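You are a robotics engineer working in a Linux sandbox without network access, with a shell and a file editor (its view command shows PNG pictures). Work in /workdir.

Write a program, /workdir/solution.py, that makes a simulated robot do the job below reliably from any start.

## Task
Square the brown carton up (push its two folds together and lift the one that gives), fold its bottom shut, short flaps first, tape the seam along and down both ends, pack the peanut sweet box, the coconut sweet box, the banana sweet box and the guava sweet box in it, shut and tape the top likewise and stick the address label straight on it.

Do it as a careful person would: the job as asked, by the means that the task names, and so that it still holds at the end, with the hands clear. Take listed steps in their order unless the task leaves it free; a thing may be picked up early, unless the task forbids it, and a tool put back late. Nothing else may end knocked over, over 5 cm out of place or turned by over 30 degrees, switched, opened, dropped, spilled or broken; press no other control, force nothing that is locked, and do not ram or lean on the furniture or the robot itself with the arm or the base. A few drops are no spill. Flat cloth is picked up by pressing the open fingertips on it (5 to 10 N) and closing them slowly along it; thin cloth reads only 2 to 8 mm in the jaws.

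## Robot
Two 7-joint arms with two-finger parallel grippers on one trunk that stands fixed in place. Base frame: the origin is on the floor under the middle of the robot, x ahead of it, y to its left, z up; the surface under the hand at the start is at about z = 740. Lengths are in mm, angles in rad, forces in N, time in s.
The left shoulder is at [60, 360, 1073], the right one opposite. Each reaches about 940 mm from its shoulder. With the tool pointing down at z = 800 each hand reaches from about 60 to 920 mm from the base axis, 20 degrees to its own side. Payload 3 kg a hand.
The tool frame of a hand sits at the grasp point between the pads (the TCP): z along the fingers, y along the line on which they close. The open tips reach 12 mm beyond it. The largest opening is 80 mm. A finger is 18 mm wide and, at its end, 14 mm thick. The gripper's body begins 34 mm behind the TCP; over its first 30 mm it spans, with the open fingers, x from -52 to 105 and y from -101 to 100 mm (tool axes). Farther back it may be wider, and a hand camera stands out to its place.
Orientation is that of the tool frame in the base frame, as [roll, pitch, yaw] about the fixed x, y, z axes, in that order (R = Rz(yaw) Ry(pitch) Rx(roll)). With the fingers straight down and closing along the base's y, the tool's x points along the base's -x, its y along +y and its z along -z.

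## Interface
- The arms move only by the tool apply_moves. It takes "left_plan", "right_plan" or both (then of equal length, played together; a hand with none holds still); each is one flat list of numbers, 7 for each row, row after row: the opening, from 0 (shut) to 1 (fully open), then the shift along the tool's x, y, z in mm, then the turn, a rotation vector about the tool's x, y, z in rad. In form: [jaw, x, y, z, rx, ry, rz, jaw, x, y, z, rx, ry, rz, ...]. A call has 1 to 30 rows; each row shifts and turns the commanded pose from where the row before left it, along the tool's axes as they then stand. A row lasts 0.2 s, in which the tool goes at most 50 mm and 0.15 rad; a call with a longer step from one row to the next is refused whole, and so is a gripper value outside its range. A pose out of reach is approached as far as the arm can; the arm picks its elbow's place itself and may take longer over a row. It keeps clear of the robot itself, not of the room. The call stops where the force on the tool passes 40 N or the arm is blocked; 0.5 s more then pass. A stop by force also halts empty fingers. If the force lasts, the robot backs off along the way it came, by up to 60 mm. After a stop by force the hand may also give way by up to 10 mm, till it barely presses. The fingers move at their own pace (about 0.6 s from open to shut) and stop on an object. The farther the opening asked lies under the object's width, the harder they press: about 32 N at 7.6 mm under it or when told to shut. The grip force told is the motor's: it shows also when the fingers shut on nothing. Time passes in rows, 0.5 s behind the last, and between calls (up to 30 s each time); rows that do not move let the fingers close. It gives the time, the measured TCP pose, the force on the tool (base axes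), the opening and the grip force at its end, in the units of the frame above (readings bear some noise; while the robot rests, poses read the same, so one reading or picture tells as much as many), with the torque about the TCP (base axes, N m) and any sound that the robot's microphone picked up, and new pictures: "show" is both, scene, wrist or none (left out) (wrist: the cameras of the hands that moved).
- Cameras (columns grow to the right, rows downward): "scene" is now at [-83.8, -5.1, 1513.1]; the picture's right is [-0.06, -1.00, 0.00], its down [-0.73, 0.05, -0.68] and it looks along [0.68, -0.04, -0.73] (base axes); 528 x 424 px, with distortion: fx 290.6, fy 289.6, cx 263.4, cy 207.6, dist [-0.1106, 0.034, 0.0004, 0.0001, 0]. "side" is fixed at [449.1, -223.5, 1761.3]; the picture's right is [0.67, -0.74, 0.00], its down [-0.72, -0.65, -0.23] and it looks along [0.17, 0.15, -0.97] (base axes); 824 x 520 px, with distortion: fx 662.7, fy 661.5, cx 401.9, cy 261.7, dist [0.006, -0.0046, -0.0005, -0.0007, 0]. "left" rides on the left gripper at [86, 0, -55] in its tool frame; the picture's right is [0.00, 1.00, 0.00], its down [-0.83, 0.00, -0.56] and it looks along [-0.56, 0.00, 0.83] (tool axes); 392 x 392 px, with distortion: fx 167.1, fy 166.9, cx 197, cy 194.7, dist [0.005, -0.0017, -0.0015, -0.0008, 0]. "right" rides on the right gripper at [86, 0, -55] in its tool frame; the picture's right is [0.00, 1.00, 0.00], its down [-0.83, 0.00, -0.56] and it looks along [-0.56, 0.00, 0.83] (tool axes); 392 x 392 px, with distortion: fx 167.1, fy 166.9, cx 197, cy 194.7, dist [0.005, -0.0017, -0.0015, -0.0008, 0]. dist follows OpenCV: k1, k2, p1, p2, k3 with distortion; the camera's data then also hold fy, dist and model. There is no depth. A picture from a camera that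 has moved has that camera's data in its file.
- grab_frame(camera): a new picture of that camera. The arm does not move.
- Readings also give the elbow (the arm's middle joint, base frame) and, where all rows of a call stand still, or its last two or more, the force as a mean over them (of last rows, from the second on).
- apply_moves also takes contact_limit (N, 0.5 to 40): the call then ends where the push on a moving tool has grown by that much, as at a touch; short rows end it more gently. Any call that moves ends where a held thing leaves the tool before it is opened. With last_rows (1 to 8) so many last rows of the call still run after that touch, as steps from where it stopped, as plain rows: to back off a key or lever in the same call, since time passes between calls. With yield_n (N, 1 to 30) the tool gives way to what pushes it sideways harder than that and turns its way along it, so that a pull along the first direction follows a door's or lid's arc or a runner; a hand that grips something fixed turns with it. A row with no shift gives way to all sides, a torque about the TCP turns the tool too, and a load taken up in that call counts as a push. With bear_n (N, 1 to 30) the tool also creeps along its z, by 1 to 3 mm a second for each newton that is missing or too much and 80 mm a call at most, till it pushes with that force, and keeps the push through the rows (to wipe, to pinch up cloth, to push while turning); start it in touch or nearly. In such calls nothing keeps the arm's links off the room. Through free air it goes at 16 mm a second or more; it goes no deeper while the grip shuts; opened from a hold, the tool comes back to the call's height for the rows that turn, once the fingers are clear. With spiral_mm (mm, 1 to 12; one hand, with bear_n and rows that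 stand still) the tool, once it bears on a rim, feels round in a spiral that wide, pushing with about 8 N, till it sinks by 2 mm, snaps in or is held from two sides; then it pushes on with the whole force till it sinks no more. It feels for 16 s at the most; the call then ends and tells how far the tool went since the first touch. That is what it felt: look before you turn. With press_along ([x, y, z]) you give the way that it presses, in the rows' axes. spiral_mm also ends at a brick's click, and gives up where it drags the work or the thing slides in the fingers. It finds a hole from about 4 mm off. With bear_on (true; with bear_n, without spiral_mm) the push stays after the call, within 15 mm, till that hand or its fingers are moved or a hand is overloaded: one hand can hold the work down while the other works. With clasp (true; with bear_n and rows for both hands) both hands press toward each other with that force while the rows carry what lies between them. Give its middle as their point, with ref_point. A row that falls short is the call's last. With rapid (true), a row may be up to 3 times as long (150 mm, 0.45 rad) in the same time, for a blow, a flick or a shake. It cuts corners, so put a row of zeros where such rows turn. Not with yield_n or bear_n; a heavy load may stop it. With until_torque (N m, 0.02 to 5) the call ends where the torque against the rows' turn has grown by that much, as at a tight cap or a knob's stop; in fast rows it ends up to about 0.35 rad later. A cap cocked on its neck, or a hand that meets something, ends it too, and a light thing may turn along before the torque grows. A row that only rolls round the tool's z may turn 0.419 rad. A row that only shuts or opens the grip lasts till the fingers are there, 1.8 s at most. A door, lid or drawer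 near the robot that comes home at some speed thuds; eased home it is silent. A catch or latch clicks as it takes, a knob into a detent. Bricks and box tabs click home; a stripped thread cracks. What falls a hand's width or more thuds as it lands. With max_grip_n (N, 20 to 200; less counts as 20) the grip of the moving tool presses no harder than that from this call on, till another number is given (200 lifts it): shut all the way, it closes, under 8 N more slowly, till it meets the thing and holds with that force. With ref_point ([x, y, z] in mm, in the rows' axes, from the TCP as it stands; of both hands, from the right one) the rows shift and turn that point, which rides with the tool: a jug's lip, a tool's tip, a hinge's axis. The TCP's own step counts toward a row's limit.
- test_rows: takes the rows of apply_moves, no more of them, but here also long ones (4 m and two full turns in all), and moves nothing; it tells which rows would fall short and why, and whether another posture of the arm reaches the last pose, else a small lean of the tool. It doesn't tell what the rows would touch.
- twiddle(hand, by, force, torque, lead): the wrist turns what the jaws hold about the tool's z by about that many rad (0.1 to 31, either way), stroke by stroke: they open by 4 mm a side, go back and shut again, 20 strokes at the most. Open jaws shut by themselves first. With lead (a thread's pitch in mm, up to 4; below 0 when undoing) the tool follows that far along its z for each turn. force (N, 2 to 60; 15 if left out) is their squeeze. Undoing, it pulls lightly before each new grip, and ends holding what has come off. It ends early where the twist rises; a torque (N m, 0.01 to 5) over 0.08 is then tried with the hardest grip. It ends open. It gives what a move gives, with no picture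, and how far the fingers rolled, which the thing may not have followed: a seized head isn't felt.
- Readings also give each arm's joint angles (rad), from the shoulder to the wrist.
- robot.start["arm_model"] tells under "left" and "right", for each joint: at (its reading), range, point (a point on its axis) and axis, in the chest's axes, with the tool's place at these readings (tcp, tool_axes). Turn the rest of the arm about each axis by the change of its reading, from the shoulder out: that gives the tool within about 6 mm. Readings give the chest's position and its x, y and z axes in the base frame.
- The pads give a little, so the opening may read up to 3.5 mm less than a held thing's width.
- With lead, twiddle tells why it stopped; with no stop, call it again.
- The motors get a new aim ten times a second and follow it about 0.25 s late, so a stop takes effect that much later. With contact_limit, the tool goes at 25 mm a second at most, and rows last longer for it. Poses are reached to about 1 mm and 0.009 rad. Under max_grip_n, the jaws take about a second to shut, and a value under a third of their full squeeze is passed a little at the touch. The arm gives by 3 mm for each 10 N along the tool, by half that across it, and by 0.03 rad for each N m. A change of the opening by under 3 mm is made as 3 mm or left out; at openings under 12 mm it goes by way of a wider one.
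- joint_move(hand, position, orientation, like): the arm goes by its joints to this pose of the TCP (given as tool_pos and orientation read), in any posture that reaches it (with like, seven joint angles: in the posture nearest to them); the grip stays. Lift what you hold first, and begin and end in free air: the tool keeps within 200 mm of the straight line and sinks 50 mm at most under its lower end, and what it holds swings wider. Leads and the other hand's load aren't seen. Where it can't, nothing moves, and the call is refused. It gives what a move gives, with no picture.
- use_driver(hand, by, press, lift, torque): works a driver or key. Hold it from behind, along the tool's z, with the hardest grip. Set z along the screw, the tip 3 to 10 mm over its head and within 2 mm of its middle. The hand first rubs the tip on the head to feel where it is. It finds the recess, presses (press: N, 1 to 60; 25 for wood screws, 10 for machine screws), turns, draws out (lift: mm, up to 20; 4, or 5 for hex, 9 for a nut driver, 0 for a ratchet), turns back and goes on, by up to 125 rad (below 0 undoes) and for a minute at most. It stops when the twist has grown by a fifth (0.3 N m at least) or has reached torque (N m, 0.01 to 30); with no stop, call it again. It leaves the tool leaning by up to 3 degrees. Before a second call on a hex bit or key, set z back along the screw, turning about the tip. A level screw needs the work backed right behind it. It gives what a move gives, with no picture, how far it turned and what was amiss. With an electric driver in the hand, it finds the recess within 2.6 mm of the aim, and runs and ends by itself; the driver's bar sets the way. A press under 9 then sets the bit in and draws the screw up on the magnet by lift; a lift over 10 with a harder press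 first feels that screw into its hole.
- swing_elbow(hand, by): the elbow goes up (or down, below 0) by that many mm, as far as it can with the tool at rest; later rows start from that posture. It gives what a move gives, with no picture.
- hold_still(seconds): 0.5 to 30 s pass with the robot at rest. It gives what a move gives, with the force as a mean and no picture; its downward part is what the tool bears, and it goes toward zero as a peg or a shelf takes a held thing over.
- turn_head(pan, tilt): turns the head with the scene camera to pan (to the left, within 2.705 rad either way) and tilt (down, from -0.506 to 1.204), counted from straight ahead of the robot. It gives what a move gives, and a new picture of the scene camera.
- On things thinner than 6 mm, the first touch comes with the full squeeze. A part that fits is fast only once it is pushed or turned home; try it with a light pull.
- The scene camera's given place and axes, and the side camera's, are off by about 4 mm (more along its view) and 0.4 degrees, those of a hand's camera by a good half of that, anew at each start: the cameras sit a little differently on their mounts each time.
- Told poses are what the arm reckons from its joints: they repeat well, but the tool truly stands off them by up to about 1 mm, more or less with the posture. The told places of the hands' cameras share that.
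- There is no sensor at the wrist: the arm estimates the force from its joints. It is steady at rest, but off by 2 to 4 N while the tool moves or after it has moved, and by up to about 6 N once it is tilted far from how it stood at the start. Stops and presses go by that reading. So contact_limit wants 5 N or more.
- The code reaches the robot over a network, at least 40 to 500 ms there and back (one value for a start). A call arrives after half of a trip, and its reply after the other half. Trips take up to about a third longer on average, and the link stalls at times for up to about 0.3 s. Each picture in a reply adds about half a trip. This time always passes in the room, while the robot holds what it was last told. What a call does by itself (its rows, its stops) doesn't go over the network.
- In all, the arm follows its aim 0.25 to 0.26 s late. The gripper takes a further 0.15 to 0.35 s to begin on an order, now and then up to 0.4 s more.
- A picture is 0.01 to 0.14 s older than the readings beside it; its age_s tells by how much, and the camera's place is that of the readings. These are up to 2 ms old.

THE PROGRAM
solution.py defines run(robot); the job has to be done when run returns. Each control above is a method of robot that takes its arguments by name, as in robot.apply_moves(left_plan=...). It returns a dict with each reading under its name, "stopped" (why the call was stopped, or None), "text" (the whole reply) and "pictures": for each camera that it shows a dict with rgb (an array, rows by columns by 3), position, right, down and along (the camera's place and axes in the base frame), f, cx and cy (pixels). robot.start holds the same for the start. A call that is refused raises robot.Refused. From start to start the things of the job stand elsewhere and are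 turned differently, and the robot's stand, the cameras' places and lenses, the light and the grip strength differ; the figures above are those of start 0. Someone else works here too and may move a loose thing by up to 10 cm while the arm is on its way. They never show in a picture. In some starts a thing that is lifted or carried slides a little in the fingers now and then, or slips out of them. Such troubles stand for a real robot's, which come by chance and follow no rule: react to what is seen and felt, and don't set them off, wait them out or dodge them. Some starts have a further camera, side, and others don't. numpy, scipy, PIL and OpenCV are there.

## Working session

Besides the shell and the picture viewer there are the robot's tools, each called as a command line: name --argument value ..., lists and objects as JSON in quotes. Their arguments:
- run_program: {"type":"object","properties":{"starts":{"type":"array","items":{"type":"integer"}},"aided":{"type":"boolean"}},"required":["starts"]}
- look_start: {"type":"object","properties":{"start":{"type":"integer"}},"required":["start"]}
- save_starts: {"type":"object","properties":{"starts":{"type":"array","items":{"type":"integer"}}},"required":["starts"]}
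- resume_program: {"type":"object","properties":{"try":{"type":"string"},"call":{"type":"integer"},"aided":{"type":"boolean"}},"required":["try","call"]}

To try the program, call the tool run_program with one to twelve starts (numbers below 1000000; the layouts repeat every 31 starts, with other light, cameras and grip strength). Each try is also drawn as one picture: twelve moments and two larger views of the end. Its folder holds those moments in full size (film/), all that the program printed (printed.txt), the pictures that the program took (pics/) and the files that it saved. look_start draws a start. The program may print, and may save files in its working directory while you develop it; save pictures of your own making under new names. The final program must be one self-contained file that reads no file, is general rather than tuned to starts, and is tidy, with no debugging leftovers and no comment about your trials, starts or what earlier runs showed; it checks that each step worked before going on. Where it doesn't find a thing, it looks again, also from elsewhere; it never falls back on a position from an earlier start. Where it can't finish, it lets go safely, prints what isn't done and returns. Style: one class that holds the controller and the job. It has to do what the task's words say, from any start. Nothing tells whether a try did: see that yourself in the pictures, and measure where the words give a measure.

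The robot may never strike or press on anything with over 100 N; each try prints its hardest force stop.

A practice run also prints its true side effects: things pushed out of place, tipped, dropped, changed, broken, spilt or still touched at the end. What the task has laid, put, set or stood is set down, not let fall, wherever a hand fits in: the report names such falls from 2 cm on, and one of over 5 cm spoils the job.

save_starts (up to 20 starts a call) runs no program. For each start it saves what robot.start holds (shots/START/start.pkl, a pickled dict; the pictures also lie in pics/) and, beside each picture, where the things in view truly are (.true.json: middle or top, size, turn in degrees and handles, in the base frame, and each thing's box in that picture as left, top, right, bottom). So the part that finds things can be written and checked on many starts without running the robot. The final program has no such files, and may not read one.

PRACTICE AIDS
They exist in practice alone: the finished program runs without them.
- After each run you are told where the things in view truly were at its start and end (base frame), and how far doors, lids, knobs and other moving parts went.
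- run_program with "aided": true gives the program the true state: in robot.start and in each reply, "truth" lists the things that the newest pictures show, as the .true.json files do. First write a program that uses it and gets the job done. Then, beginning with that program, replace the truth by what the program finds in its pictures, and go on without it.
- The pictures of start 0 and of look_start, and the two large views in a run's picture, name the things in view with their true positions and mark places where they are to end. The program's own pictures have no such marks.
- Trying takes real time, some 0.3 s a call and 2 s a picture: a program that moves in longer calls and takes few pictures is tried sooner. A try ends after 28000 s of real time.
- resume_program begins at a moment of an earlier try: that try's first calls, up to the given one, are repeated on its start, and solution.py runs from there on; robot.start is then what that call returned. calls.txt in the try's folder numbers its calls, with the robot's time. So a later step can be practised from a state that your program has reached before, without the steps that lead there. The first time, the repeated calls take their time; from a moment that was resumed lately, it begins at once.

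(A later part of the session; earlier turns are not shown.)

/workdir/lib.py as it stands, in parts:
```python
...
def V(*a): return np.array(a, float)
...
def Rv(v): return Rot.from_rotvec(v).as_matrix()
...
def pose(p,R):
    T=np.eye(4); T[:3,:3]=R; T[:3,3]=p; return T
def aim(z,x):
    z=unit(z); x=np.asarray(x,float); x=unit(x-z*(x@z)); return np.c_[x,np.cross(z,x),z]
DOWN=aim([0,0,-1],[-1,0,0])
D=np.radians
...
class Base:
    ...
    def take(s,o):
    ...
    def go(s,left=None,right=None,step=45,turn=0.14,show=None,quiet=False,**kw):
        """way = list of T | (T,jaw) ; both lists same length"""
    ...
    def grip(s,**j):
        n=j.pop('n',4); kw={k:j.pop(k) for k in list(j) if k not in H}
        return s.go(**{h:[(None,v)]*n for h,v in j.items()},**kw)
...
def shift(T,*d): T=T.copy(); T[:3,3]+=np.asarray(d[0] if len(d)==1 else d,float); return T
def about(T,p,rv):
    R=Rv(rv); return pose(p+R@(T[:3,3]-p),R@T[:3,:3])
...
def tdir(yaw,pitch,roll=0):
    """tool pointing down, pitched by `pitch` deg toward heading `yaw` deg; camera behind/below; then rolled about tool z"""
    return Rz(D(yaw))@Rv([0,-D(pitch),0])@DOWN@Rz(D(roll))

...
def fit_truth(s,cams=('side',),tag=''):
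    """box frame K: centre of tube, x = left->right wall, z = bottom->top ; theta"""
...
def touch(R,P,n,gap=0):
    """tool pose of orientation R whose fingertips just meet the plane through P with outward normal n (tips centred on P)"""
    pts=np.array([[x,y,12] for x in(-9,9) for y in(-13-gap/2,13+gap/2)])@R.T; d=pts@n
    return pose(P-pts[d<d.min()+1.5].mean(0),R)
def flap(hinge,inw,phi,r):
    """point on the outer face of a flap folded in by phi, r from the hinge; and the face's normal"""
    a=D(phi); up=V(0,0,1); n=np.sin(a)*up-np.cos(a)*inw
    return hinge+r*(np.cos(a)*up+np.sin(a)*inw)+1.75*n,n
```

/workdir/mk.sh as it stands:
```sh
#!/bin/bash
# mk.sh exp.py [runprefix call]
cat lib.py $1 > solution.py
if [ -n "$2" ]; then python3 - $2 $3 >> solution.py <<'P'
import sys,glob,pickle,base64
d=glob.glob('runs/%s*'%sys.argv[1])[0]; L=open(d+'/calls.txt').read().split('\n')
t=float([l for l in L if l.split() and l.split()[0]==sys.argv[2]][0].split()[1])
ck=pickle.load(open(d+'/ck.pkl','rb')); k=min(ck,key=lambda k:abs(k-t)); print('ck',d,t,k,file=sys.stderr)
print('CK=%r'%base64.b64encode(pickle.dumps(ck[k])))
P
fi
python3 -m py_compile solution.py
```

resume_program --try "039_start22" --call 50 --aided true

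```text
start 22: the program ran to its end; ended at 135 s after 35 calls; force stops 0; side effects: none; picture: runs/040_start22/film.png
truly, at the start (base frame, mm): brown carton middle [556.0, -105.0, 742.0], turned -90.0 degrees; peanut sweet box middle [448.0, 73.0, 759.0], turned -55.0 degrees; brown carton inside top [512.0, -105.0, 818.0], turned -90.0 degrees; coconut sweet box middle [478.0, 246.0, 757.0], turned -126.0 degrees; banana sweet box middle [556.0, 143.0, 755.0], turned -169.0 degrees; guava sweet box middle [770.0, 1.0, 758.0], turned 15.0 degrees; address label middle [713.0, 110.0, 815.0], turned -90.0 degrees; brown carton back top flap middle [644.0, -256.0, 751.0], turned to 0.0 degrees (shut 90.0, open 0.0); brown carton back wall middle [555.0, -255.0, 751.0], turned to 178.0 degrees (shut 90.0, open 0.0); label feeder middle [746.0, 110.0, 777.0], turned -90.0 degrees; brown carton back bottom flap middle [466.0, -255.0, 751.0], turned to 0.0 degrees (shut 90.0, open 0.0); brown carton front top flap middle [645.0, -106.0, 742.0], turned to 0.0 degrees (shut 90.0, open 0.0); brown carton left top flap middle [641.0, -76.0, 748.0], turned to 0.0 degrees (shut 90.0, open 0.0); brown carton left wall middle [556.0, -75.0, 748.0], turned to 2.0 degrees (shut 90.0, open 0.0); brown carton front bottom flap middle [467.0, -105.0, 742.0], turned to 0.0 degrees (shut 90.0, open 0.0); red tape gun middle [614.0, -566.0, 769.0], turned 10.0 degrees
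truly, at the end (base frame, mm): brown carton middle [483.0, -200.0, 866.0], turned -89.0 degrees; peanut sweet box middle [448.0, 73.0, 759.0], turned -55.0 degrees; brown carton inside top [560.0, -199.0, 911.0], turned -89.0 degrees; coconut sweet box middle [478.0, 246.0, 757.0], turned -126.0 degrees; banana sweet box middle [556.0, 143.0, 755.0], turned -169.0 degrees; guava sweet box middle [770.0, 1.0, 758.0], turned 15.0 degrees; address label middle [713.0, 110.0, 815.0], turned -90.0 degrees; brown carton left bottom flap middle [558.0, -120.0, 941.0], turned to 44.3 degrees (shut 90.0, open 0.0); brown carton right bottom flap middle [561.0, -280.0, 940.0], turned to 45.0 degrees (shut 90.0, open 0.0); brown carton front bottom flap middle [483.0, -200.0, 955.0], turned to -0.1 degrees (shut 90.0, open 0.0); brown carton back bottom flap middle [637.0, -200.0, 955.0], turned to -1.2 degrees (shut 90.0, open 0.0); brown carton left wall middle [558.0, -93.0, 866.0], turned to 89.1 degrees (shut 90.0, open 0.0); brown carton right wall middle [561.0, -307.0, 866.0], turned to 89.1 degrees (shut 90.0, open 0.0); brown carton back wall middle [637.0, -200.0, 866.0], turned to 90.9 degrees (shut 90.0, open 0.0); brown carton left top flap middle [558.0, -93.0, 782.0], turned to 0.0 degrees (shut 90.0, open 0.0); brown carton right top flap middle [561.0, -307.0, 782.0], turned to 0.0 degrees (shut 90.0, open 0.0)
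truly, parts that move: brown carton back top flap turns from 90 (shut) to 0 (open) degrees: 0 at the start, 0 to 0.1 on the way, 0.1 at the end; brown carton back wall turns from 90 (shut) to 0 (open) degrees: 178 at the start, 90.7 to 178 on the way, 90.9 at the end; brown carton back bottom flap turns from 90 (shut) to 0 (open) degrees: 0 at the start, -11.7 to 0.2 on the way, -1.2 at the end; brown carton front top flap turns from 90 (shut) to 0 (open) degrees: 0 at the start, 0 to 0 on the way, 0 at the end; brown carton left top flap turns from 90 (shut) to 0 (open) degrees: 0 at the start, 0 to 0 on the way, 0 at the end; brown carton left wall turns from 90 (shut) to 0 (open) degrees: 2 at the start, 2 to 89.3 on the way, 89.1 at the end; brown carton front bottom flap turns from 90 (shut) to 0 (open) degrees: 0 at the start, -0.1 to 0.3 on the way, -0.1 at the end; brown carton right bottom flap turns from 90 (shut) to 0 (open) degrees: 0 at the start, 0 to 89.3 on the way, 45 at the end
 == start c=[ 538. -227.  905.] x=[-0.   -1.    0.01] z=[-0.21 -0.   -0.98] th=86.0 kB=-3 kt=0 fB=0 lB=-0 rB=0 rt=0 Fl [ 0.1 -0.5 -1.3] Fr [ 0.3  2.4 -1.4]
 == upright c=[ 559. -200.  875.] x=[ 0. -1. -0.] z=[ 0.  0. -1.] th=86.0 kB=-3 kt=0 fB=0 lB=-0 rB=0 rt=0 Fl [-0.2 -0.7 -1.3] Fr [ 0.1  0.6 -1.5]
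 == down c=[ 559. -200.  867.] x=[ 0. -1. -0.] z=[-0.  0. -1.] th=86.0 kB=-3 kt=0 fB=0 lB=-0 rB=0 rt=0 Fl [-0.2 -0.7 -1.3] Fr [ 0.   0.9 -0.9]
 == free c=[ 559. -200.  866.] x=[ 0. -1. -0.] z=[ 0.  0. -1.] th=86.0 kB=-1 kt=0 fB=0 lB=-0 lt=0 rB=0 Fl [ 0.2 -0.8 -1.6] Fr [-0.1  0.1 -0.5]
  #10 t=120 l p=[547.1 -69.  976.7] err=[ 0.1 -0.1 -1. ] rot=0.2 F=[ 1.3 -0.3 -1.4] gap=0.0 g=28.2 q=[-0.17  0.44  0.88  2.08  0.39  0.44  0.27]
  #10 t=120 r p=[ 547.8 -331.   975.8] err=[ 0.3 -0.  -1.6] rot=0.2 F=[-1.2  0.  -1.6] gap=0.0 g=28.0 q=[-0.26  0.02  0.14  2.34  0.73  1.01 -0.6 ]
 == 10 c=[ 560. -200.  866.] x=[-0. -1.  0.] z=[-0. -0. -1.] th=86.4 kB=-1 fB=0 lB=10 lt=0 rB=10 rt=0 Fl [ 1.1  3.1 -0.5] Fr [ 0.5 -2.7 -0.3]
 == 30 c=[ 560. -200.  866.] x=[-0.01 -1.    0.  ] z=[-0.  0. -1.] th=86.6 kB=-1 fB=0 lB=30 lt=0 rB=28 rt=0 Fl [1.8 2.2 4.6] Fr [ 1.7 -3.6  3.1]
 == 60 c=[ 560. -200.  866.] x=[ 0.01 -1.    0.  ] z=[ 0.  0. -1.] th=89.2 kB=-1 fB=-0 lB=60 lt=0 rB=59 rt=0 Fl [-0.4  4.7 -0.6] Fr [-0.7 -5.3  1. ]
 == 90 c=[ 560. -200.  866.] x=[ 0.01 -1.    0.  ] z=[ 0.  0. -1.] th=89.2 kB=-1 fB=-0 lB=88 lt=0 rB=89 rt=0 Fl [ 0.5 -4.3  3.4] Fr [-1.7  3.6  4.4]
 == free c=[ 560. -200.  866.] x=[ 0.01 -1.   -0.  ] z=[-0. -0. -1.] th=89.1 kB=-1 fB=-0 lB=44 lt=0 rB=45 rt=0 Fl [ 3.4 -0.8 -1.7] Fr [-1.1 -0.1 -2.8]
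```

```bash
cd /workdir
tail -1 runs/040_start22/calls.txt; cat > exp/e33.py <<'E'

def run(robot):
    s=Base(robot); q=dict(quiet=True); up=V(0,0,1); sg={'left':1,'right':-1}
    K,th=fit_truth(s,tag='start'); c=K[:3,3]; el=-K[:3,0]; ew=np.cross(el,up)
    G=pose(c+76.75*ew+(51+64)*up,aim(-up,-el))
    s.go(left=pose([480,200,1050],tdir(-30,0)),right=[(shift(G,0,-120,90),.4),shift(G,0,0,60),G],**q)
    s.grip(right=0,**q)
    s.go(right=[shift(about(G,c,[0,0,-D(t)]),0,0,7) for t in(0,30,60,90)],turn=.1,**q)
    s.go(right=shift(s.cmd['right'],0,0,-7),step=3,**q); s.grip(right=.4,**q); s.go(right=shift(s.cmd['right'],0,0,50),**q)
    K,th=fit_truth(s,tag='turned'); c=K[:3,3]; ew=V(0,1,0)
    if abs(K[0,0])>.9: ew=np.cross(up,K[:3,0])*np.sign(K[0,0])
    def T(h,phi,back=0):
        P,n=flap(c+sg[h]*76.75*ew+51*up,-sg[h]*ew,phi,np.interp(phi,[0,45,80],[62,55,30]))
        return touch(Rv([-sg[h]*D(42),0,0])@DOWN,P+back*n,n)
    s.go(**{h:[(shift(T(h,0,40),0,0,60),0),T(h,0,20),T(h,0,5)] for h in H})
    for phis in((0,5,10),(15,20,30),(40,50,60),(70,80,88)):
        o=s.go(**{h:[T(h,p) for p in phis] for h in H},step=4,contact_limit=20,**q); fit_truth(s,cams=('side','scene'),tag=phis[-1])
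        if o['stopped']: return
    s.go(**{h:[T(h,p) for p in(80,70,60,50,40,30)]+[shift(T(h,30),0,0,60)] for h in H},step=10,**q); fit_truth(s,cams=('side','scene'),tag='free')
E
./mk.sh exp/e33.py 040 85 && python3 dry.py 22 | cut -c1-200
```

```text
85 134.6 s grab_frame
  #7 t=0 l p=[559.7 -98.8 979.4] err=[ 0. -0. -0.] rot=0.0 F=[0. 0. 0.] gap=80.0 g=0.1 q=[-0.06  0.49  0.81  1.99  0.62  0.41  0.08]
  #7 t=0 r p=[ 559.7 -301.2  979.4] err=[ 0. -0.  0.] rot=0.0 F=[0. 0. 0.] gap=80.0 g=0.0 q=[-0.07  0.06 -0.02  2.3   0.87  1.07 -0.64]ck runs/040_start22 134.6 134.3
```

resume_program --try "040_start22" --call 85 --aided true

```text
start 22: the program ran to its end; ended at 157 s after 24 calls; force stops 0; side effects: parcel back bottom is still touched; parcel front bottom is still touched; picture: runs/041_start22/film.png
truly, at the start (base frame, mm): brown carton middle [556.0, -105.0, 742.0], turned -90.0 degrees; peanut sweet box middle [448.0, 73.0, 759.0], turned -55.0 degrees; brown carton inside top [512.0, -105.0, 818.0], turned -90.0 degrees; coconut sweet box middle [478.0, 246.0, 757.0], turned -126.0 degrees; banana sweet box middle [556.0, 143.0, 755.0], turned -169.0 degrees; guava sweet box middle [770.0, 1.0, 758.0], turned 15.0 degrees; address label middle [713.0, 110.0, 815.0], turned -90.0 degrees; brown carton back top flap middle [644.0, -256.0, 751.0], turned to 0.0 degrees (shut 90.0, open 0.0); brown carton back wall middle [555.0, -255.0, 751.0], turned to 178.0 degrees (shut 90.0, open 0.0); label feeder middle [746.0, 110.0, 777.0], turned -90.0 degrees; brown carton back bottom flap middle [466.0, -255.0, 751.0], turned to 0.0 degrees (shut 90.0, open 0.0); brown carton front top flap middle [645.0, -106.0, 742.0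], turned to 0.0 degrees (shut 90.0, open 0.0); brown carton left top flap middle [641.0, -76.0, 748.0], turned to 0.0 degrees (shut 90.0, open 0.0); brown carton left wall middle [556.0, -75.0, 748.0], turned to 2.0 degrees (shut 90.0, open 0.0); brown carton front bottom flap middle [467.0, -105.0, 742.0], turned to 0.0 degrees (shut 90.0, open 0.0); red tape gun middle [614.0, -566.0, 769.0], turned 10.0 degrees
truly, at the end (base frame, mm): brown carton middle [570.0, -125.0, 866.0], turned 177.0 degrees; peanut sweet box middle [448.0, 73.0, 759.0], turned -55.0 degrees; brown carton inside top [567.0, -202.0, 911.0], turned 177.0 degrees; coconut sweet box middle [478.0, 246.0, 757.0], turned -126.0 degrees; banana sweet box middle [556.0, 143.0, 755.0], turned -169.0 degrees; guava sweet box middle [770.0, 1.0, 758.0], turned 15.0 degrees; address label middle [713.0, 110.0, 815.0], turned -90.0 degrees; brown carton front bottom flap middle [570.0, -128.0, 955.0], turned to 3.6 degrees (shut 90.0, open 0.0); brown carton back bottom flap middle [563.0, -276.0, 955.0], turned to 3.6 degrees (shut 90.0, open 0.0); brown carton back wall middle [563.0, -279.0, 866.0], turned to 90.1 degrees (shut 90.0, open 0.0); brown carton left bottom flap middle [647.0, -206.0, 941.0], turned to 44.4 degrees (shut 90.0, open 0.0); brown carton right bottom flap middle [487.0, -199.0, 940.0], turned to 45.0 degrees (shut 90.0, open 0.0); brown carton left wall middle [673.0, -207.0, 866.0], turned to 89.9 degrees (shut 90.0, open 0.0); brown carton right wall middle [460.0, -198.0, 866.0], turned to 89.9 degrees (shut 90.0, open 0.0); brown carton front top flap middle [570.0, -125.0, 778.0], turned to 0.2 degrees (shut 90.0, open 0.0); brown carton back top flap middle [563.0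, -278.0, 778.0], turned to 1.0 degrees (shut 90.0, open 0.0)
truly, parts that move: brown carton back top flap turns from 90 (shut) to 0 (open) degrees: 0 at the start, 0 to 1.1 on the way, 1 at the end; brown carton back wall turns from 90 (shut) to 0 (open) degrees: 178 at the start, 90.1 to 178 on the way, 90.1 at the end; brown carton back bottom flap turns from 90 (shut) to 0 (open) degrees: 0 at the start, -3.1 to 3.6 on the way, 3.6 at the end; brown carton front top flap turns from 90 (shut) to 0 (open) degrees: 0 at the start, -0.1 to 1.1 on the way, 0.2 at the end; brown carton left top flap turns from 90 (shut) to 0 (open) degrees: 0 at the start, 0 to 0 on the way, 0 at the end; brown carton left wall turns from 90 (shut) to 0 (open) degrees: 2 at the start, 2 to 89.9 on the way, 89.9 at the end; brown carton front bottom flap turns from 90 (shut) to 0 (open) degrees: 0 at the start, -0.1 to 3.7 on the way, 3.6 at the end; brown carton right bottom flap turns from 90 (shut) to 0 (open) degrees: 0 at the start, 0 to 89.3 on the way, 45 at the end
 == start c=[ 560. -200.  866.] x=[ 0.01 -1.   -0.  ] z=[-0. -0. -1.] th=89.1 kB=-1 fB=-0 lB=44 lt=0 rB=45 rt=0 Fl [ 3.3 -0.9 -1.7] Fr [-1.2 -0.2 -2.8]
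 == turned c=[ 563. -200.  866.] x=[-1.   -0.02  0.  ] z=[-0. -0. -1.] th=87.4 kB=-0 kt=1 fB=-0 lB=44 rB=45 rt=0 Fl [ 0.9 -0.5 -1.8] Fr [ 1.2  0.1 -1.4]
  #9 t=152 l p=[562.1 -98.7 978.1] err=[ 0.5  0.6 -1.3] rot=0.1 F=[ 0.6  0.2 -1.8] gap=0.0 g=27.9 q=[-0.05  0.49  0.8   1.99  0.62  0.42  0.08]
  #9 t=152 r p=[ 564.5 -301.4  978.4] err=[ 0.2  0.3 -1. ] rot=0.3 F=[-0.7 -0.7 -1.7] gap=0.0 g=26.1 q=[-0.06  0.08 -0.03  2.28  0.87  1.07 -0.64]
 == 10 c=[ 564. -201.  866.] x=[-1.    0.03 -0.  ] z=[ 0.  0. -1.] th=89.9 kB=4 kt=1 fB=4 ft=1 lB=44 rB=45 Fl [-1.1 13.8  2.9] Fr [ -1.3 -13.1   1.7]
   STOPPED stopped in row 6 (left hand): the force on the tool changed by as much as was asked; the commanded pose now lies on the row's line, as far along as the tool got
 == 30 c=[ 566. -202.  866.] x=[-1.    0.04 -0.  ] z=[-0. -0. -1.] th=89.9 kB=4 kt=1 fB=4 ft=0 lB=44 rB=45 Fl [ 3.4  6.5 -0.2] Fr [-0.4 -7.  -0.8]
```

```bash
cd /workdir
cat > exp/e34.py <<'E'

def run(robot):
    s=Base(robot); q=dict(quiet=True); up=V(0,0,1); sg={'left':1,'right':-1}
    K,th=fit_truth(s,tag='start'); c=K[:3,3]; el=-K[:3,0]
    def T(h,phi,back=0):
        P,n=flap(c+sg[h]*106.75*el+47*up+V(-12,0,0),-sg[h]*el,phi,np.interp(phi,[0,55,80],[62,55,38]))
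        return touch(Rv([-sg[h]*D(np.interp(phi,[90,120],[35,30])),0,0])@DOWN,P+back*n,n)
    for pm,hold in((90,15),(110,0),(110,15),(125,10)):
        s.go(**{h:[T(h,p) for p in np.linspace(40,pm,9)] for h in H},step=8,**q)
        if hold: s.take(robot.hold_still(seconds=hold))
        fit_truth(s,cams=('side','scene'),tag=(pm,hold))
        s.go(**{h:[T(h,p) for p in np.linspace(pm,40,9)] for h in H},step=10,**q); fit_truth(s,cams=('side','scene'),tag='free')
    s.take(robot.hold_still(seconds=20)); fit_truth(s,cams=('side','scene'),tag='later')
E
./mk.sh exp/e34.py 040 85 && python3 dry.py 22 | cut -c1-200
```

```text
ck runs/040_start22 134.6 134.3
```

resume_program --try "040_start22" --call 85 --aided true

```text
start 22: the program ran to its end; ended at 225 s after 39 calls; force stops 0; side effects: none; picture: runs/042_start22/film.png
truly, at the start (base frame, mm): brown carton middle [556.0, -105.0, 742.0], turned -90.0 degrees; peanut sweet box middle [448.0, 73.0, 759.0], turned -55.0 degrees; brown carton inside top [512.0, -105.0, 818.0], turned -90.0 degrees; coconut sweet box middle [478.0, 246.0, 757.0], turned -126.0 degrees; banana sweet box middle [556.0, 143.0, 755.0], turned -169.0 degrees; guava sweet box middle [770.0, 1.0, 758.0], turned 15.0 degrees; address label middle [713.0, 110.0, 815.0], turned -90.0 degrees; brown carton back top flap middle [644.0, -256.0, 751.0], turned to 0.0 degrees (shut 90.0, open 0.0); brown carton back wall middle [555.0, -255.0, 751.0], turned to 178.0 degrees (shut 90.0, open 0.0); label feeder middle [746.0, 110.0, 777.0], turned -90.0 degrees; brown carton back bottom flap middle [466.0, -255.0, 751.0], turned to 0.0 degrees (shut 90.0, open 0.0); brown carton front top flap middle [645.0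, -106.0, 742.0], turned to 0.0 degrees (shut 90.0, open 0.0); brown carton left top flap middle [641.0, -76.0, 748.0], turned to 0.0 degrees (shut 90.0, open 0.0); brown carton left wall middle [556.0, -75.0, 748.0], turned to 2.0 degrees (shut 90.0, open 0.0); brown carton front bottom flap middle [467.0, -105.0, 742.0], turned to 0.0 degrees (shut 90.0, open 0.0); red tape gun middle [614.0, -566.0, 769.0], turned 10.0 degrees
truly, at the end (base frame, mm): brown carton middle [483.0, -201.0, 866.0], turned -88.0 degrees; peanut sweet box middle [448.0, 73.0, 759.0], turned -55.0 degrees; brown carton inside top [560.0, -199.0, 911.0], turned -88.0 degrees; coconut sweet box middle [478.0, 246.0, 757.0], turned -126.0 degrees; banana sweet box middle [556.0, 143.0, 755.0], turned -169.0 degrees; guava sweet box middle [770.0, 1.0, 758.0], turned 15.0 degrees; address label middle [713.0, 110.0, 815.0], turned -90.0 degrees; brown carton right bottom flap middle [563.0, -271.0, 924.0], turned to 74.2 degrees (shut 90.0, open 0.0); brown carton left bottom flap middle [557.0, -131.0, 922.0], turned to 76.1 degrees (shut 90.0, open 0.0); brown carton left wall middle [557.0, -94.0, 866.0], turned to 88.0 degrees (shut 90.0, open 0.0); brown carton right wall middle [563.0, -308.0, 866.0], turned to 88.0 degrees (shut 90.0, open 0.0); brown carton front bottom flap middle [483.0, -201.0, 955.0], turned to 0.1 degrees (shut 90.0, open 0.0); brown carton back bottom flap middle [638.0, -202.0, 955.0], turned to -1.2 degrees (shut 90.0, open 0.0); brown carton back wall middle [637.0, -202.0, 866.0], turned to 92.0 degrees (shut 90.0, open 0.0); brown carton left top flap middle [557.0, -94.0, 782.0], turned to 0.0 degrees (shut 90.0, open 0.0); brown carton right top flap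 middle [563.0, -308.0, 782.0], turned to 0.0 degrees (shut 90.0, open 0.0)
truly, parts that move: brown carton back top flap turns from 90 (shut) to 0 (open) degrees: 0 at the start, 0 to 0 on the way, 0 at the end; brown carton back wall turns from 90 (shut) to 0 (open) degrees: 178 at the start, 90.9 to 178 on the way, 92 at the end; brown carton back bottom flap turns from 90 (shut) to 0 (open) degrees: 0 at the start, -1.2 to 0 on the way, -1.2 at the end; brown carton front top flap turns from 90 (shut) to 0 (open) degrees: 0 at the start, 0 to 0 on the way, 0 at the end; brown carton left top flap turns from 90 (shut) to 0 (open) degrees: 0 at the start, 0 to 0 on the way, 0 at the end; brown carton left wall turns from 90 (shut) to 0 (open) degrees: 2 at the start, 2 to 89.1 on the way, 88 at the end; brown carton front bottom flap turns from 90 (shut) to 0 (open) degrees: 0 at the start, -0.1 to 0.1 on the way, 0.1 at the end; brown carton left bottom flap turns from 90 (shut) to 0 (open) degrees: 44.3 at the start, 44.3 to 126.5 on the way, 76.1 at the end
 == start c=[ 560. -200.  866.] x=[ 0.01 -1.   -0.  ] z=[-0. -0. -1.] th=89.1 kB=-1 fB=-0 lB=44 lt=0 rB=45 rt=0 Fl [ 3.3 -0.9 -1.7] Fr [-1.2 -0.2 -2.8]
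 == (90, 15) c=[ 560. -200.  866.] x=[ 0.02 -1.    0.  ] z=[-0. -0. -1.] th=88.7 kB=-1 fB=-0 lB=89 lt=0 rB=90 rt=0 Fl [ 1.  -3.4  4.5] Fr [-0.9  1.9  4.3]
 == free c=[ 560. -201.  866.] x=[ 0.03 -1.   -0.  ] z=[-0.  0. -1.] th=88.5 kB=-1 fB=-0 lB=52 lt=0 rB=53 rt=0 Fl [ 0.1 -1.  -2.5] Fr [-0.9 -0.4 -1.8]
 == (110, 0) c=[ 560. -200.  866.] x=[ 0.03 -1.    0.  ] z=[ 0. -0. -1.] th=88.4 kB=-1 fB=0 lB=108 lt=0 rB=109 rt=0 Fl [-0.4 -3.1  5.7] Fr [-0.2  2.   1.9]
 == free c=[ 560. -200.  866.] x=[ 0.03 -1.    0.  ] z=[-0. -0. -1.] th=88.3 kB=-1 fB=0 lB=58 lt=0 rB=58 rt=0 Fl [ 2.  -0.4 -1.9] Fr [-0.8 -1.3 -1.2]
 == (110, 15) c=[ 560. -201.  866.] x=[ 0.03 -1.   -0.  ] z=[-0. -0. -1.] th=87.9 kB=-1 fB=0 lB=110 lt=0 rB=110 rt=0 Fl [ 2.1 -2.3  3.4] Fr [-0.4  1.2  2.7]
 == free c=[ 560. -200.  866.] x=[ 0.03 -1.   -0.  ] z=[-0.  0. -1.] th=87.9 kB=-1 fB=0 lB=65 lt=0 rB=66 rt=0 Fl [ 0.6 -2.9 -2.3] Fr [-1.2  0.2 -0.8]
 == (125, 10) c=[ 561. -201.  866.] x=[ 0.03 -1.    0.  ] z=[ 0.  0. -1.] th=87.9 kB=-1 fB=0 lB=126 lt=0 rB=124 rt=0 Fl [ 1.1 -2.3  4.2] Fr [-2.5  0.   3.3]
 == free c=[ 560. -201.  866.] x=[ 0.03 -1.   -0.  ] z=[ 0.  0. -1.] th=88.0 kB=-1 fB=0 lB=76 lt=0 rB=74 rt=0 Fl [ 2.3 -0.7 -0.9] Fr [-1.3  0.7 -1.5]
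 == later c=[ 560. -201.  866.] x=[ 0.03 -1.   -0.  ] z=[ 0.  0. -1.] th=88.0 kB=-1 fB=0 lB=76 lt=0 rB=74 rt=0 Fl [ 2.3 -0.5 -0.8] Fr [-1.2  0.8 -1.6]
```

```bash
cd /workdir
tail -1 runs/042_start22/calls.txt; cat > exp/e35.py <<'E'

def run(robot):
    s=Base(robot); q=dict(quiet=True); up=V(0,0,1); sg={'left':1,'right':-1}
    K,th=fit_truth(s,tag='start'); c=K[:3,3]; el=-K[:3,0]; ew=np.cross(el,up)
    G=pose(c+76.75*ew+(51+64)*up,aim(-up,-el))
    s.go(**{h:shift(s.cmd[h],0,sg[h]*40,110) for h in H},**q)
    s.go(left=pose([480,200,1050],tdir(-30,0)),right=[(shift(G,0,-120,90),.4),shift(G,0,0,60),G],**q)
    s.grip(right=0,**q)
    s.go(right=[shift(about(G,c,[0,0,-D(t)]),0,0,7) for t in(0,30,60,91)],turn=.1,**q)
    s.go(right=shift(s.cmd['right'],0,0,-7),step=3,**q); s.grip(right=.4,**q); s.go(right=shift(s.cmd['right'],0,0,50),**q)
    K,th=fit_truth(s,tag='turned'); c=K[:3,3]; ew=V(0,1,0)
    if abs(K[0,0])>.9: ew=np.cross(up,K[:3,0])*np.sign(K[0,0])
    def T(h,phi,back=0,dx=0,lean=42):
        P,n=flap(c+sg[h]*76.75*ew+51*up+V(dx,0,0),-sg[h]*ew,phi,np.interp(phi,[0,45,80],[66,55,40]))
        return touch(Rv([-sg[h]*D(lean),0,0])@DOWN,P+back*n,n)
    L=pose(c+42*ew+(48+12-3)*up,aim(-up,ew))
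    s.go(left=[(shift(L,0,100,130),1),shift(L,0,0,120),shift(L,0,0,40)],right=[(shift(T('right',0,40),0,0,60),0),T('right',0,20),T('right',0,5)])
    s.go(left=L,step=8); fit_truth(s,cams=('side','scene'),tag='held')
    for phis in((0,5,10),(15,20,30),(40,50,60),(70,80,88)):
        o=s.go(right=[T('right',p) for p in phis],step=4,contact_limit=20,**q); fit_truth(s,cams=('side','scene'),tag=phis[-1])
        if o['stopped']: return
    s.go(right=shift(s.cmd['right'],0,0,-4),step=2)
    s.go(left=[shift(L,0,0,120),(shift(T('left',0,40),0,0,80),0),T('left',0,20),T('left',0,5)]); fit_truth(s,cams=('side','scene'),tag='left out')
    for phis in((0,5,10),(15,20,30),(40,50,60),(70,80,88)):
        o=s.go(left=[T('left',p) for p in phis],step=4,contact_limit=20,**q); fit_truth(s,cams=('side','scene'),tag=phis[-1])
        if o['stopped']: return
    s.take(robot.hold_still(seconds=10))
    s.go(**{h:[T(h,p) for p in(80,70,60,50,40,30)]+[shift(T(h,30),0,sg[h]*50,80)] for h in H},step=10,**q); fit_truth(s,cams=('side','scene'),tag='free')
E
./mk.sh exp/e35.py 042 124 && python3 dry.py 22 | cut -c1-200
```

```text
124 225.2 s grab_frame
  #8 t=0 l p=[ 560.  -159.2  963.2] err=[ 0. -0.  0.] rot=0.0 F=[0. 0. 0.] gap=80.0 g=0.1 q=[ 0.22  0.82  0.83  1.39 -0.62  1.2  -0.46]
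  #8 t=0 r p=[ 560.  -302.4  983.4] err=[-0. -0. -0.] rot=0.0 F=[0. 0. 0.] gap=80.0 g=0.0 q=[-0.05  0.06 -0.05  2.29  0.86  1.08 -0.64]
  #9 t=0 l p=[ 560.  -159.2  923.2] err=[ 0. -0.  0.] rot=0.0 F=[0. 0. 0.] gap=80.0 g=0.1 q=[ 0.23  0.87  0.81  1.42 -0.65  1.13 -0.44]
  #14 t=0 r p=[ 560.  -236.4  934. ] err=[-0.  0.  0.] rot=0.0 F=[0. 0. 0.] gap=80.0 g=0.0 q=[ 0.03  0.15  0.03  2.32  0.99  0.92 -0.67]
  #15 t=0 l p=[ 560.  -100.   983.4] err=[-0.  0.  0.] rot=0.0 F=[0. 0. 0.] gap=80.0 g=0.1 q=[-0.25  0.61  1.02  2.02  0.28  0.36  0.32]ck runs/042_start22 225.2 224.9
```

resume_program --try "042_start22" --call 124 --aided true

```text
start 22: the program ran to its end; ended at 253 s after 31 calls; force stops 0; side effects: parcel left bottom is still touched; parcel back bottom is still touched; parcel right bottom is still touched; picture: runs/043_start22/film.png
truly, at the start (base frame, mm): brown carton middle [556.0, -105.0, 742.0], turned -90.0 degrees; peanut sweet box middle [448.0, 73.0, 759.0], turned -55.0 degrees; brown carton inside top [512.0, -105.0, 818.0], turned -90.0 degrees; coconut sweet box middle [478.0, 246.0, 757.0], turned -126.0 degrees; banana sweet box middle [556.0, 143.0, 755.0], turned -169.0 degrees; guava sweet box middle [770.0, 1.0, 758.0], turned 15.0 degrees; address label middle [713.0, 110.0, 815.0], turned -90.0 degrees; brown carton back top flap middle [644.0, -256.0, 751.0], turned to 0.0 degrees (shut 90.0, open 0.0); brown carton back wall middle [555.0, -255.0, 751.0], turned to 178.0 degrees (shut 90.0, open 0.0); label feeder middle [746.0, 110.0, 777.0], turned -90.0 degrees; brown carton back bottom flap middle [466.0, -255.0, 751.0], turned to 0.0 degrees (shut 90.0, open 0.0); brown carton front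 top flap middle [645.0, -106.0, 742.0], turned to 0.0 degrees (shut 90.0, open 0.0); brown carton left top flap middle [641.0, -76.0, 748.0], turned to 0.0 degrees (shut 90.0, open 0.0); brown carton left wall middle [556.0, -75.0, 748.0], turned to 2.0 degrees (shut 90.0, open 0.0); brown carton front bottom flap middle [467.0, -105.0, 742.0], turned to 0.0 degrees (shut 90.0, open 0.0); red tape gun middle [614.0, -566.0, 769.0], turned 10.0 degrees
truly, at the end (base frame, mm): brown carton middle [564.0, -112.0, 866.0], turned -179.0 degrees; peanut sweet box middle [448.0, 73.0, 759.0], turned -55.0 degrees; brown carton inside top [565.0, -189.0, 911.0], turned -179.0 degrees; coconut sweet box middle [478.0, 246.0, 757.0], turned -126.0 degrees; banana sweet box middle [556.0, 143.0, 755.0], turned -169.0 degrees; guava sweet box middle [770.0, 1.0, 758.0], turned 15.0 degrees; address label middle [713.0, 110.0, 815.0], turned -90.0 degrees; brown carton back bottom flap middle [559.0, -256.0, 954.0], turned to 15.3 degrees (shut 90.0, open 0.0); brown carton front bottom flap middle [564.0, -112.0, 955.0], turned to 0.1 degrees (shut 90.0, open 0.0); brown carton left bottom flap middle [630.0, -186.0, 910.0], turned to 94.5 degrees (shut 90.0, open 0.0); brown carton right bottom flap middle [493.0, -191.0, 910.0], turned to 95.1 degrees (shut 90.0, open 0.0); brown carton back wall middle [559.0, -266.0, 866.0], turned to 92.5 degrees (shut 90.0, open 0.0); brown carton right wall middle [455.0, -190.0, 866.0], turned to 87.5 degrees (shut 90.0, open 0.0); brown carton left wall middle [668.0, -188.0, 866.0], turned to 87.5 degrees (shut 90.0, open 0.0); brown carton front top flap middle [564.0, -116.0, 778.0], turned to 5.5 degrees (shut 90.0, open 0.0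); brown carton right top flap middle [455.0, -190.0, 781.0], turned to 0.0 degrees (shut 90.0, open 0.0)
truly, parts that move: brown carton back top flap turns from 90 (shut) to 0 (open) degrees: 0 at the start, 0 to 0.8 on the way, 0.8 at the end; brown carton back wall turns from 90 (shut) to 0 (open) degrees: 178 at the start, 90.9 to 178 on the way, 92.5 at the end; brown carton back bottom flap turns from 90 (shut) to 0 (open) degrees: 0 at the start, -2 to 15.3 on the way, 15.3 at the end; brown carton front top flap turns from 90 (shut) to 0 (open) degrees: 0 at the start, 0 to 5.5 on the way, 5.5 at the end; brown carton left top flap turns from 90 (shut) to 0 (open) degrees: 0 at the start, 0 to 0 on the way, 0 at the end; brown carton left wall turns from 90 (shut) to 0 (open) degrees: 2 at the start, 2 to 89.1 on the way, 87.5 at the end; brown carton front bottom flap turns from 90 (shut) to 0 (open) degrees: 0 at the start, -0.1 to 0.1 on the way, 0.1 at the end; brown carton left bottom flap turns from 90 (shut) to 0 (open) degrees: 44.3 at the start, 44.3 to 126.5 on the way, 94.5 at the end
 == start c=[ 560. -201.  866.] x=[ 0.03 -1.   -0.  ] z=[ 0.  0. -1.] th=88.0 kB=-1 fB=0 lB=76 lt=0 rB=74 rt=0 Fl [ 2.1 -0.6 -0.9] Fr [-1.3  0.7 -1.6]
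 == turned c=[ 562. -202.  866.] x=[-1.   -0.01  0.  ] z=[-0. -0. -1.] th=87.4 kB=-0 kt=1 fB=0 lB=76 rB=74 rt=0 Fl [ 0.8  0.  -0.5] Fr [-0.3  0.3 -0.1]
  #10 t=247 l p=[ 561.2 -159.1  962.5] err=[ 0.1  0.9 -0.7] rot=0.3 F=[ 0.2 -0.4  0.9] gap=80.0 g=0.0 q=[ 0.24  0.81  0.8   1.39 -0.6   1.19 -0.45]
  #10 t=247 r p=[ 562.7 -303.1  981.8] err=[ 0.3  0.1 -1.6] rot=0.2 F=[-0.2  0.9 -1.2] gap=0.0 g=26.2 q=[-0.09  0.07 -0.    2.28  0.86  1.08 -0.64]
  #11 t=248 l p=[ 560.9 -159.4  923.2] err=[-0.2  0.6  0. ] rot=0.3 F=[ 1.7 -1.   3.3] gap=80.0 g=0.0 q=[ 0.25  0.85  0.77  1.42 -0.62  1.12 -0.44]
 == held c=[ 561. -202.  866.] x=[-1.   -0.01 -0.  ] z=[ 0.  0. -1.] th=87.4 kB=-0 fB=0 ft=1 lB=94 lt=0 rB=95 Fl [ 1.7 -1.   3.3] Fr [-0.3  0.8 -1.1]
 == 10 c=[ 562. -202.  866.] x=[-1.   -0.01  0.  ] z=[-0.  0. -1.] th=87.5 kB=9 fB=0 ft=1 lB=95 rB=95 rt=0 Fl [1.4 0.6 3.5] Fr [-0.9 -3.2  2.8]
 == 30 c=[ 562. -189.  866.] x=[-1.   -0.01  0.  ] z=[-0.  0. -1.] th=87.5 kB=15 fB=0 ft=6 lB=94 rB=95 rt=0 Fl [1.5 0.5 2.3] Fr [-0.8 -5.   4.9]
   UNREACHABLE right hand would fall short: row 10 (row 10: the arm would meet the other arm; short by 4.0 mm and 0.0 rad; no clear posture reaches the last pose from here; it does with the tool turned by [0.192, 0.14, 0.122] rad about the base axes)
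```

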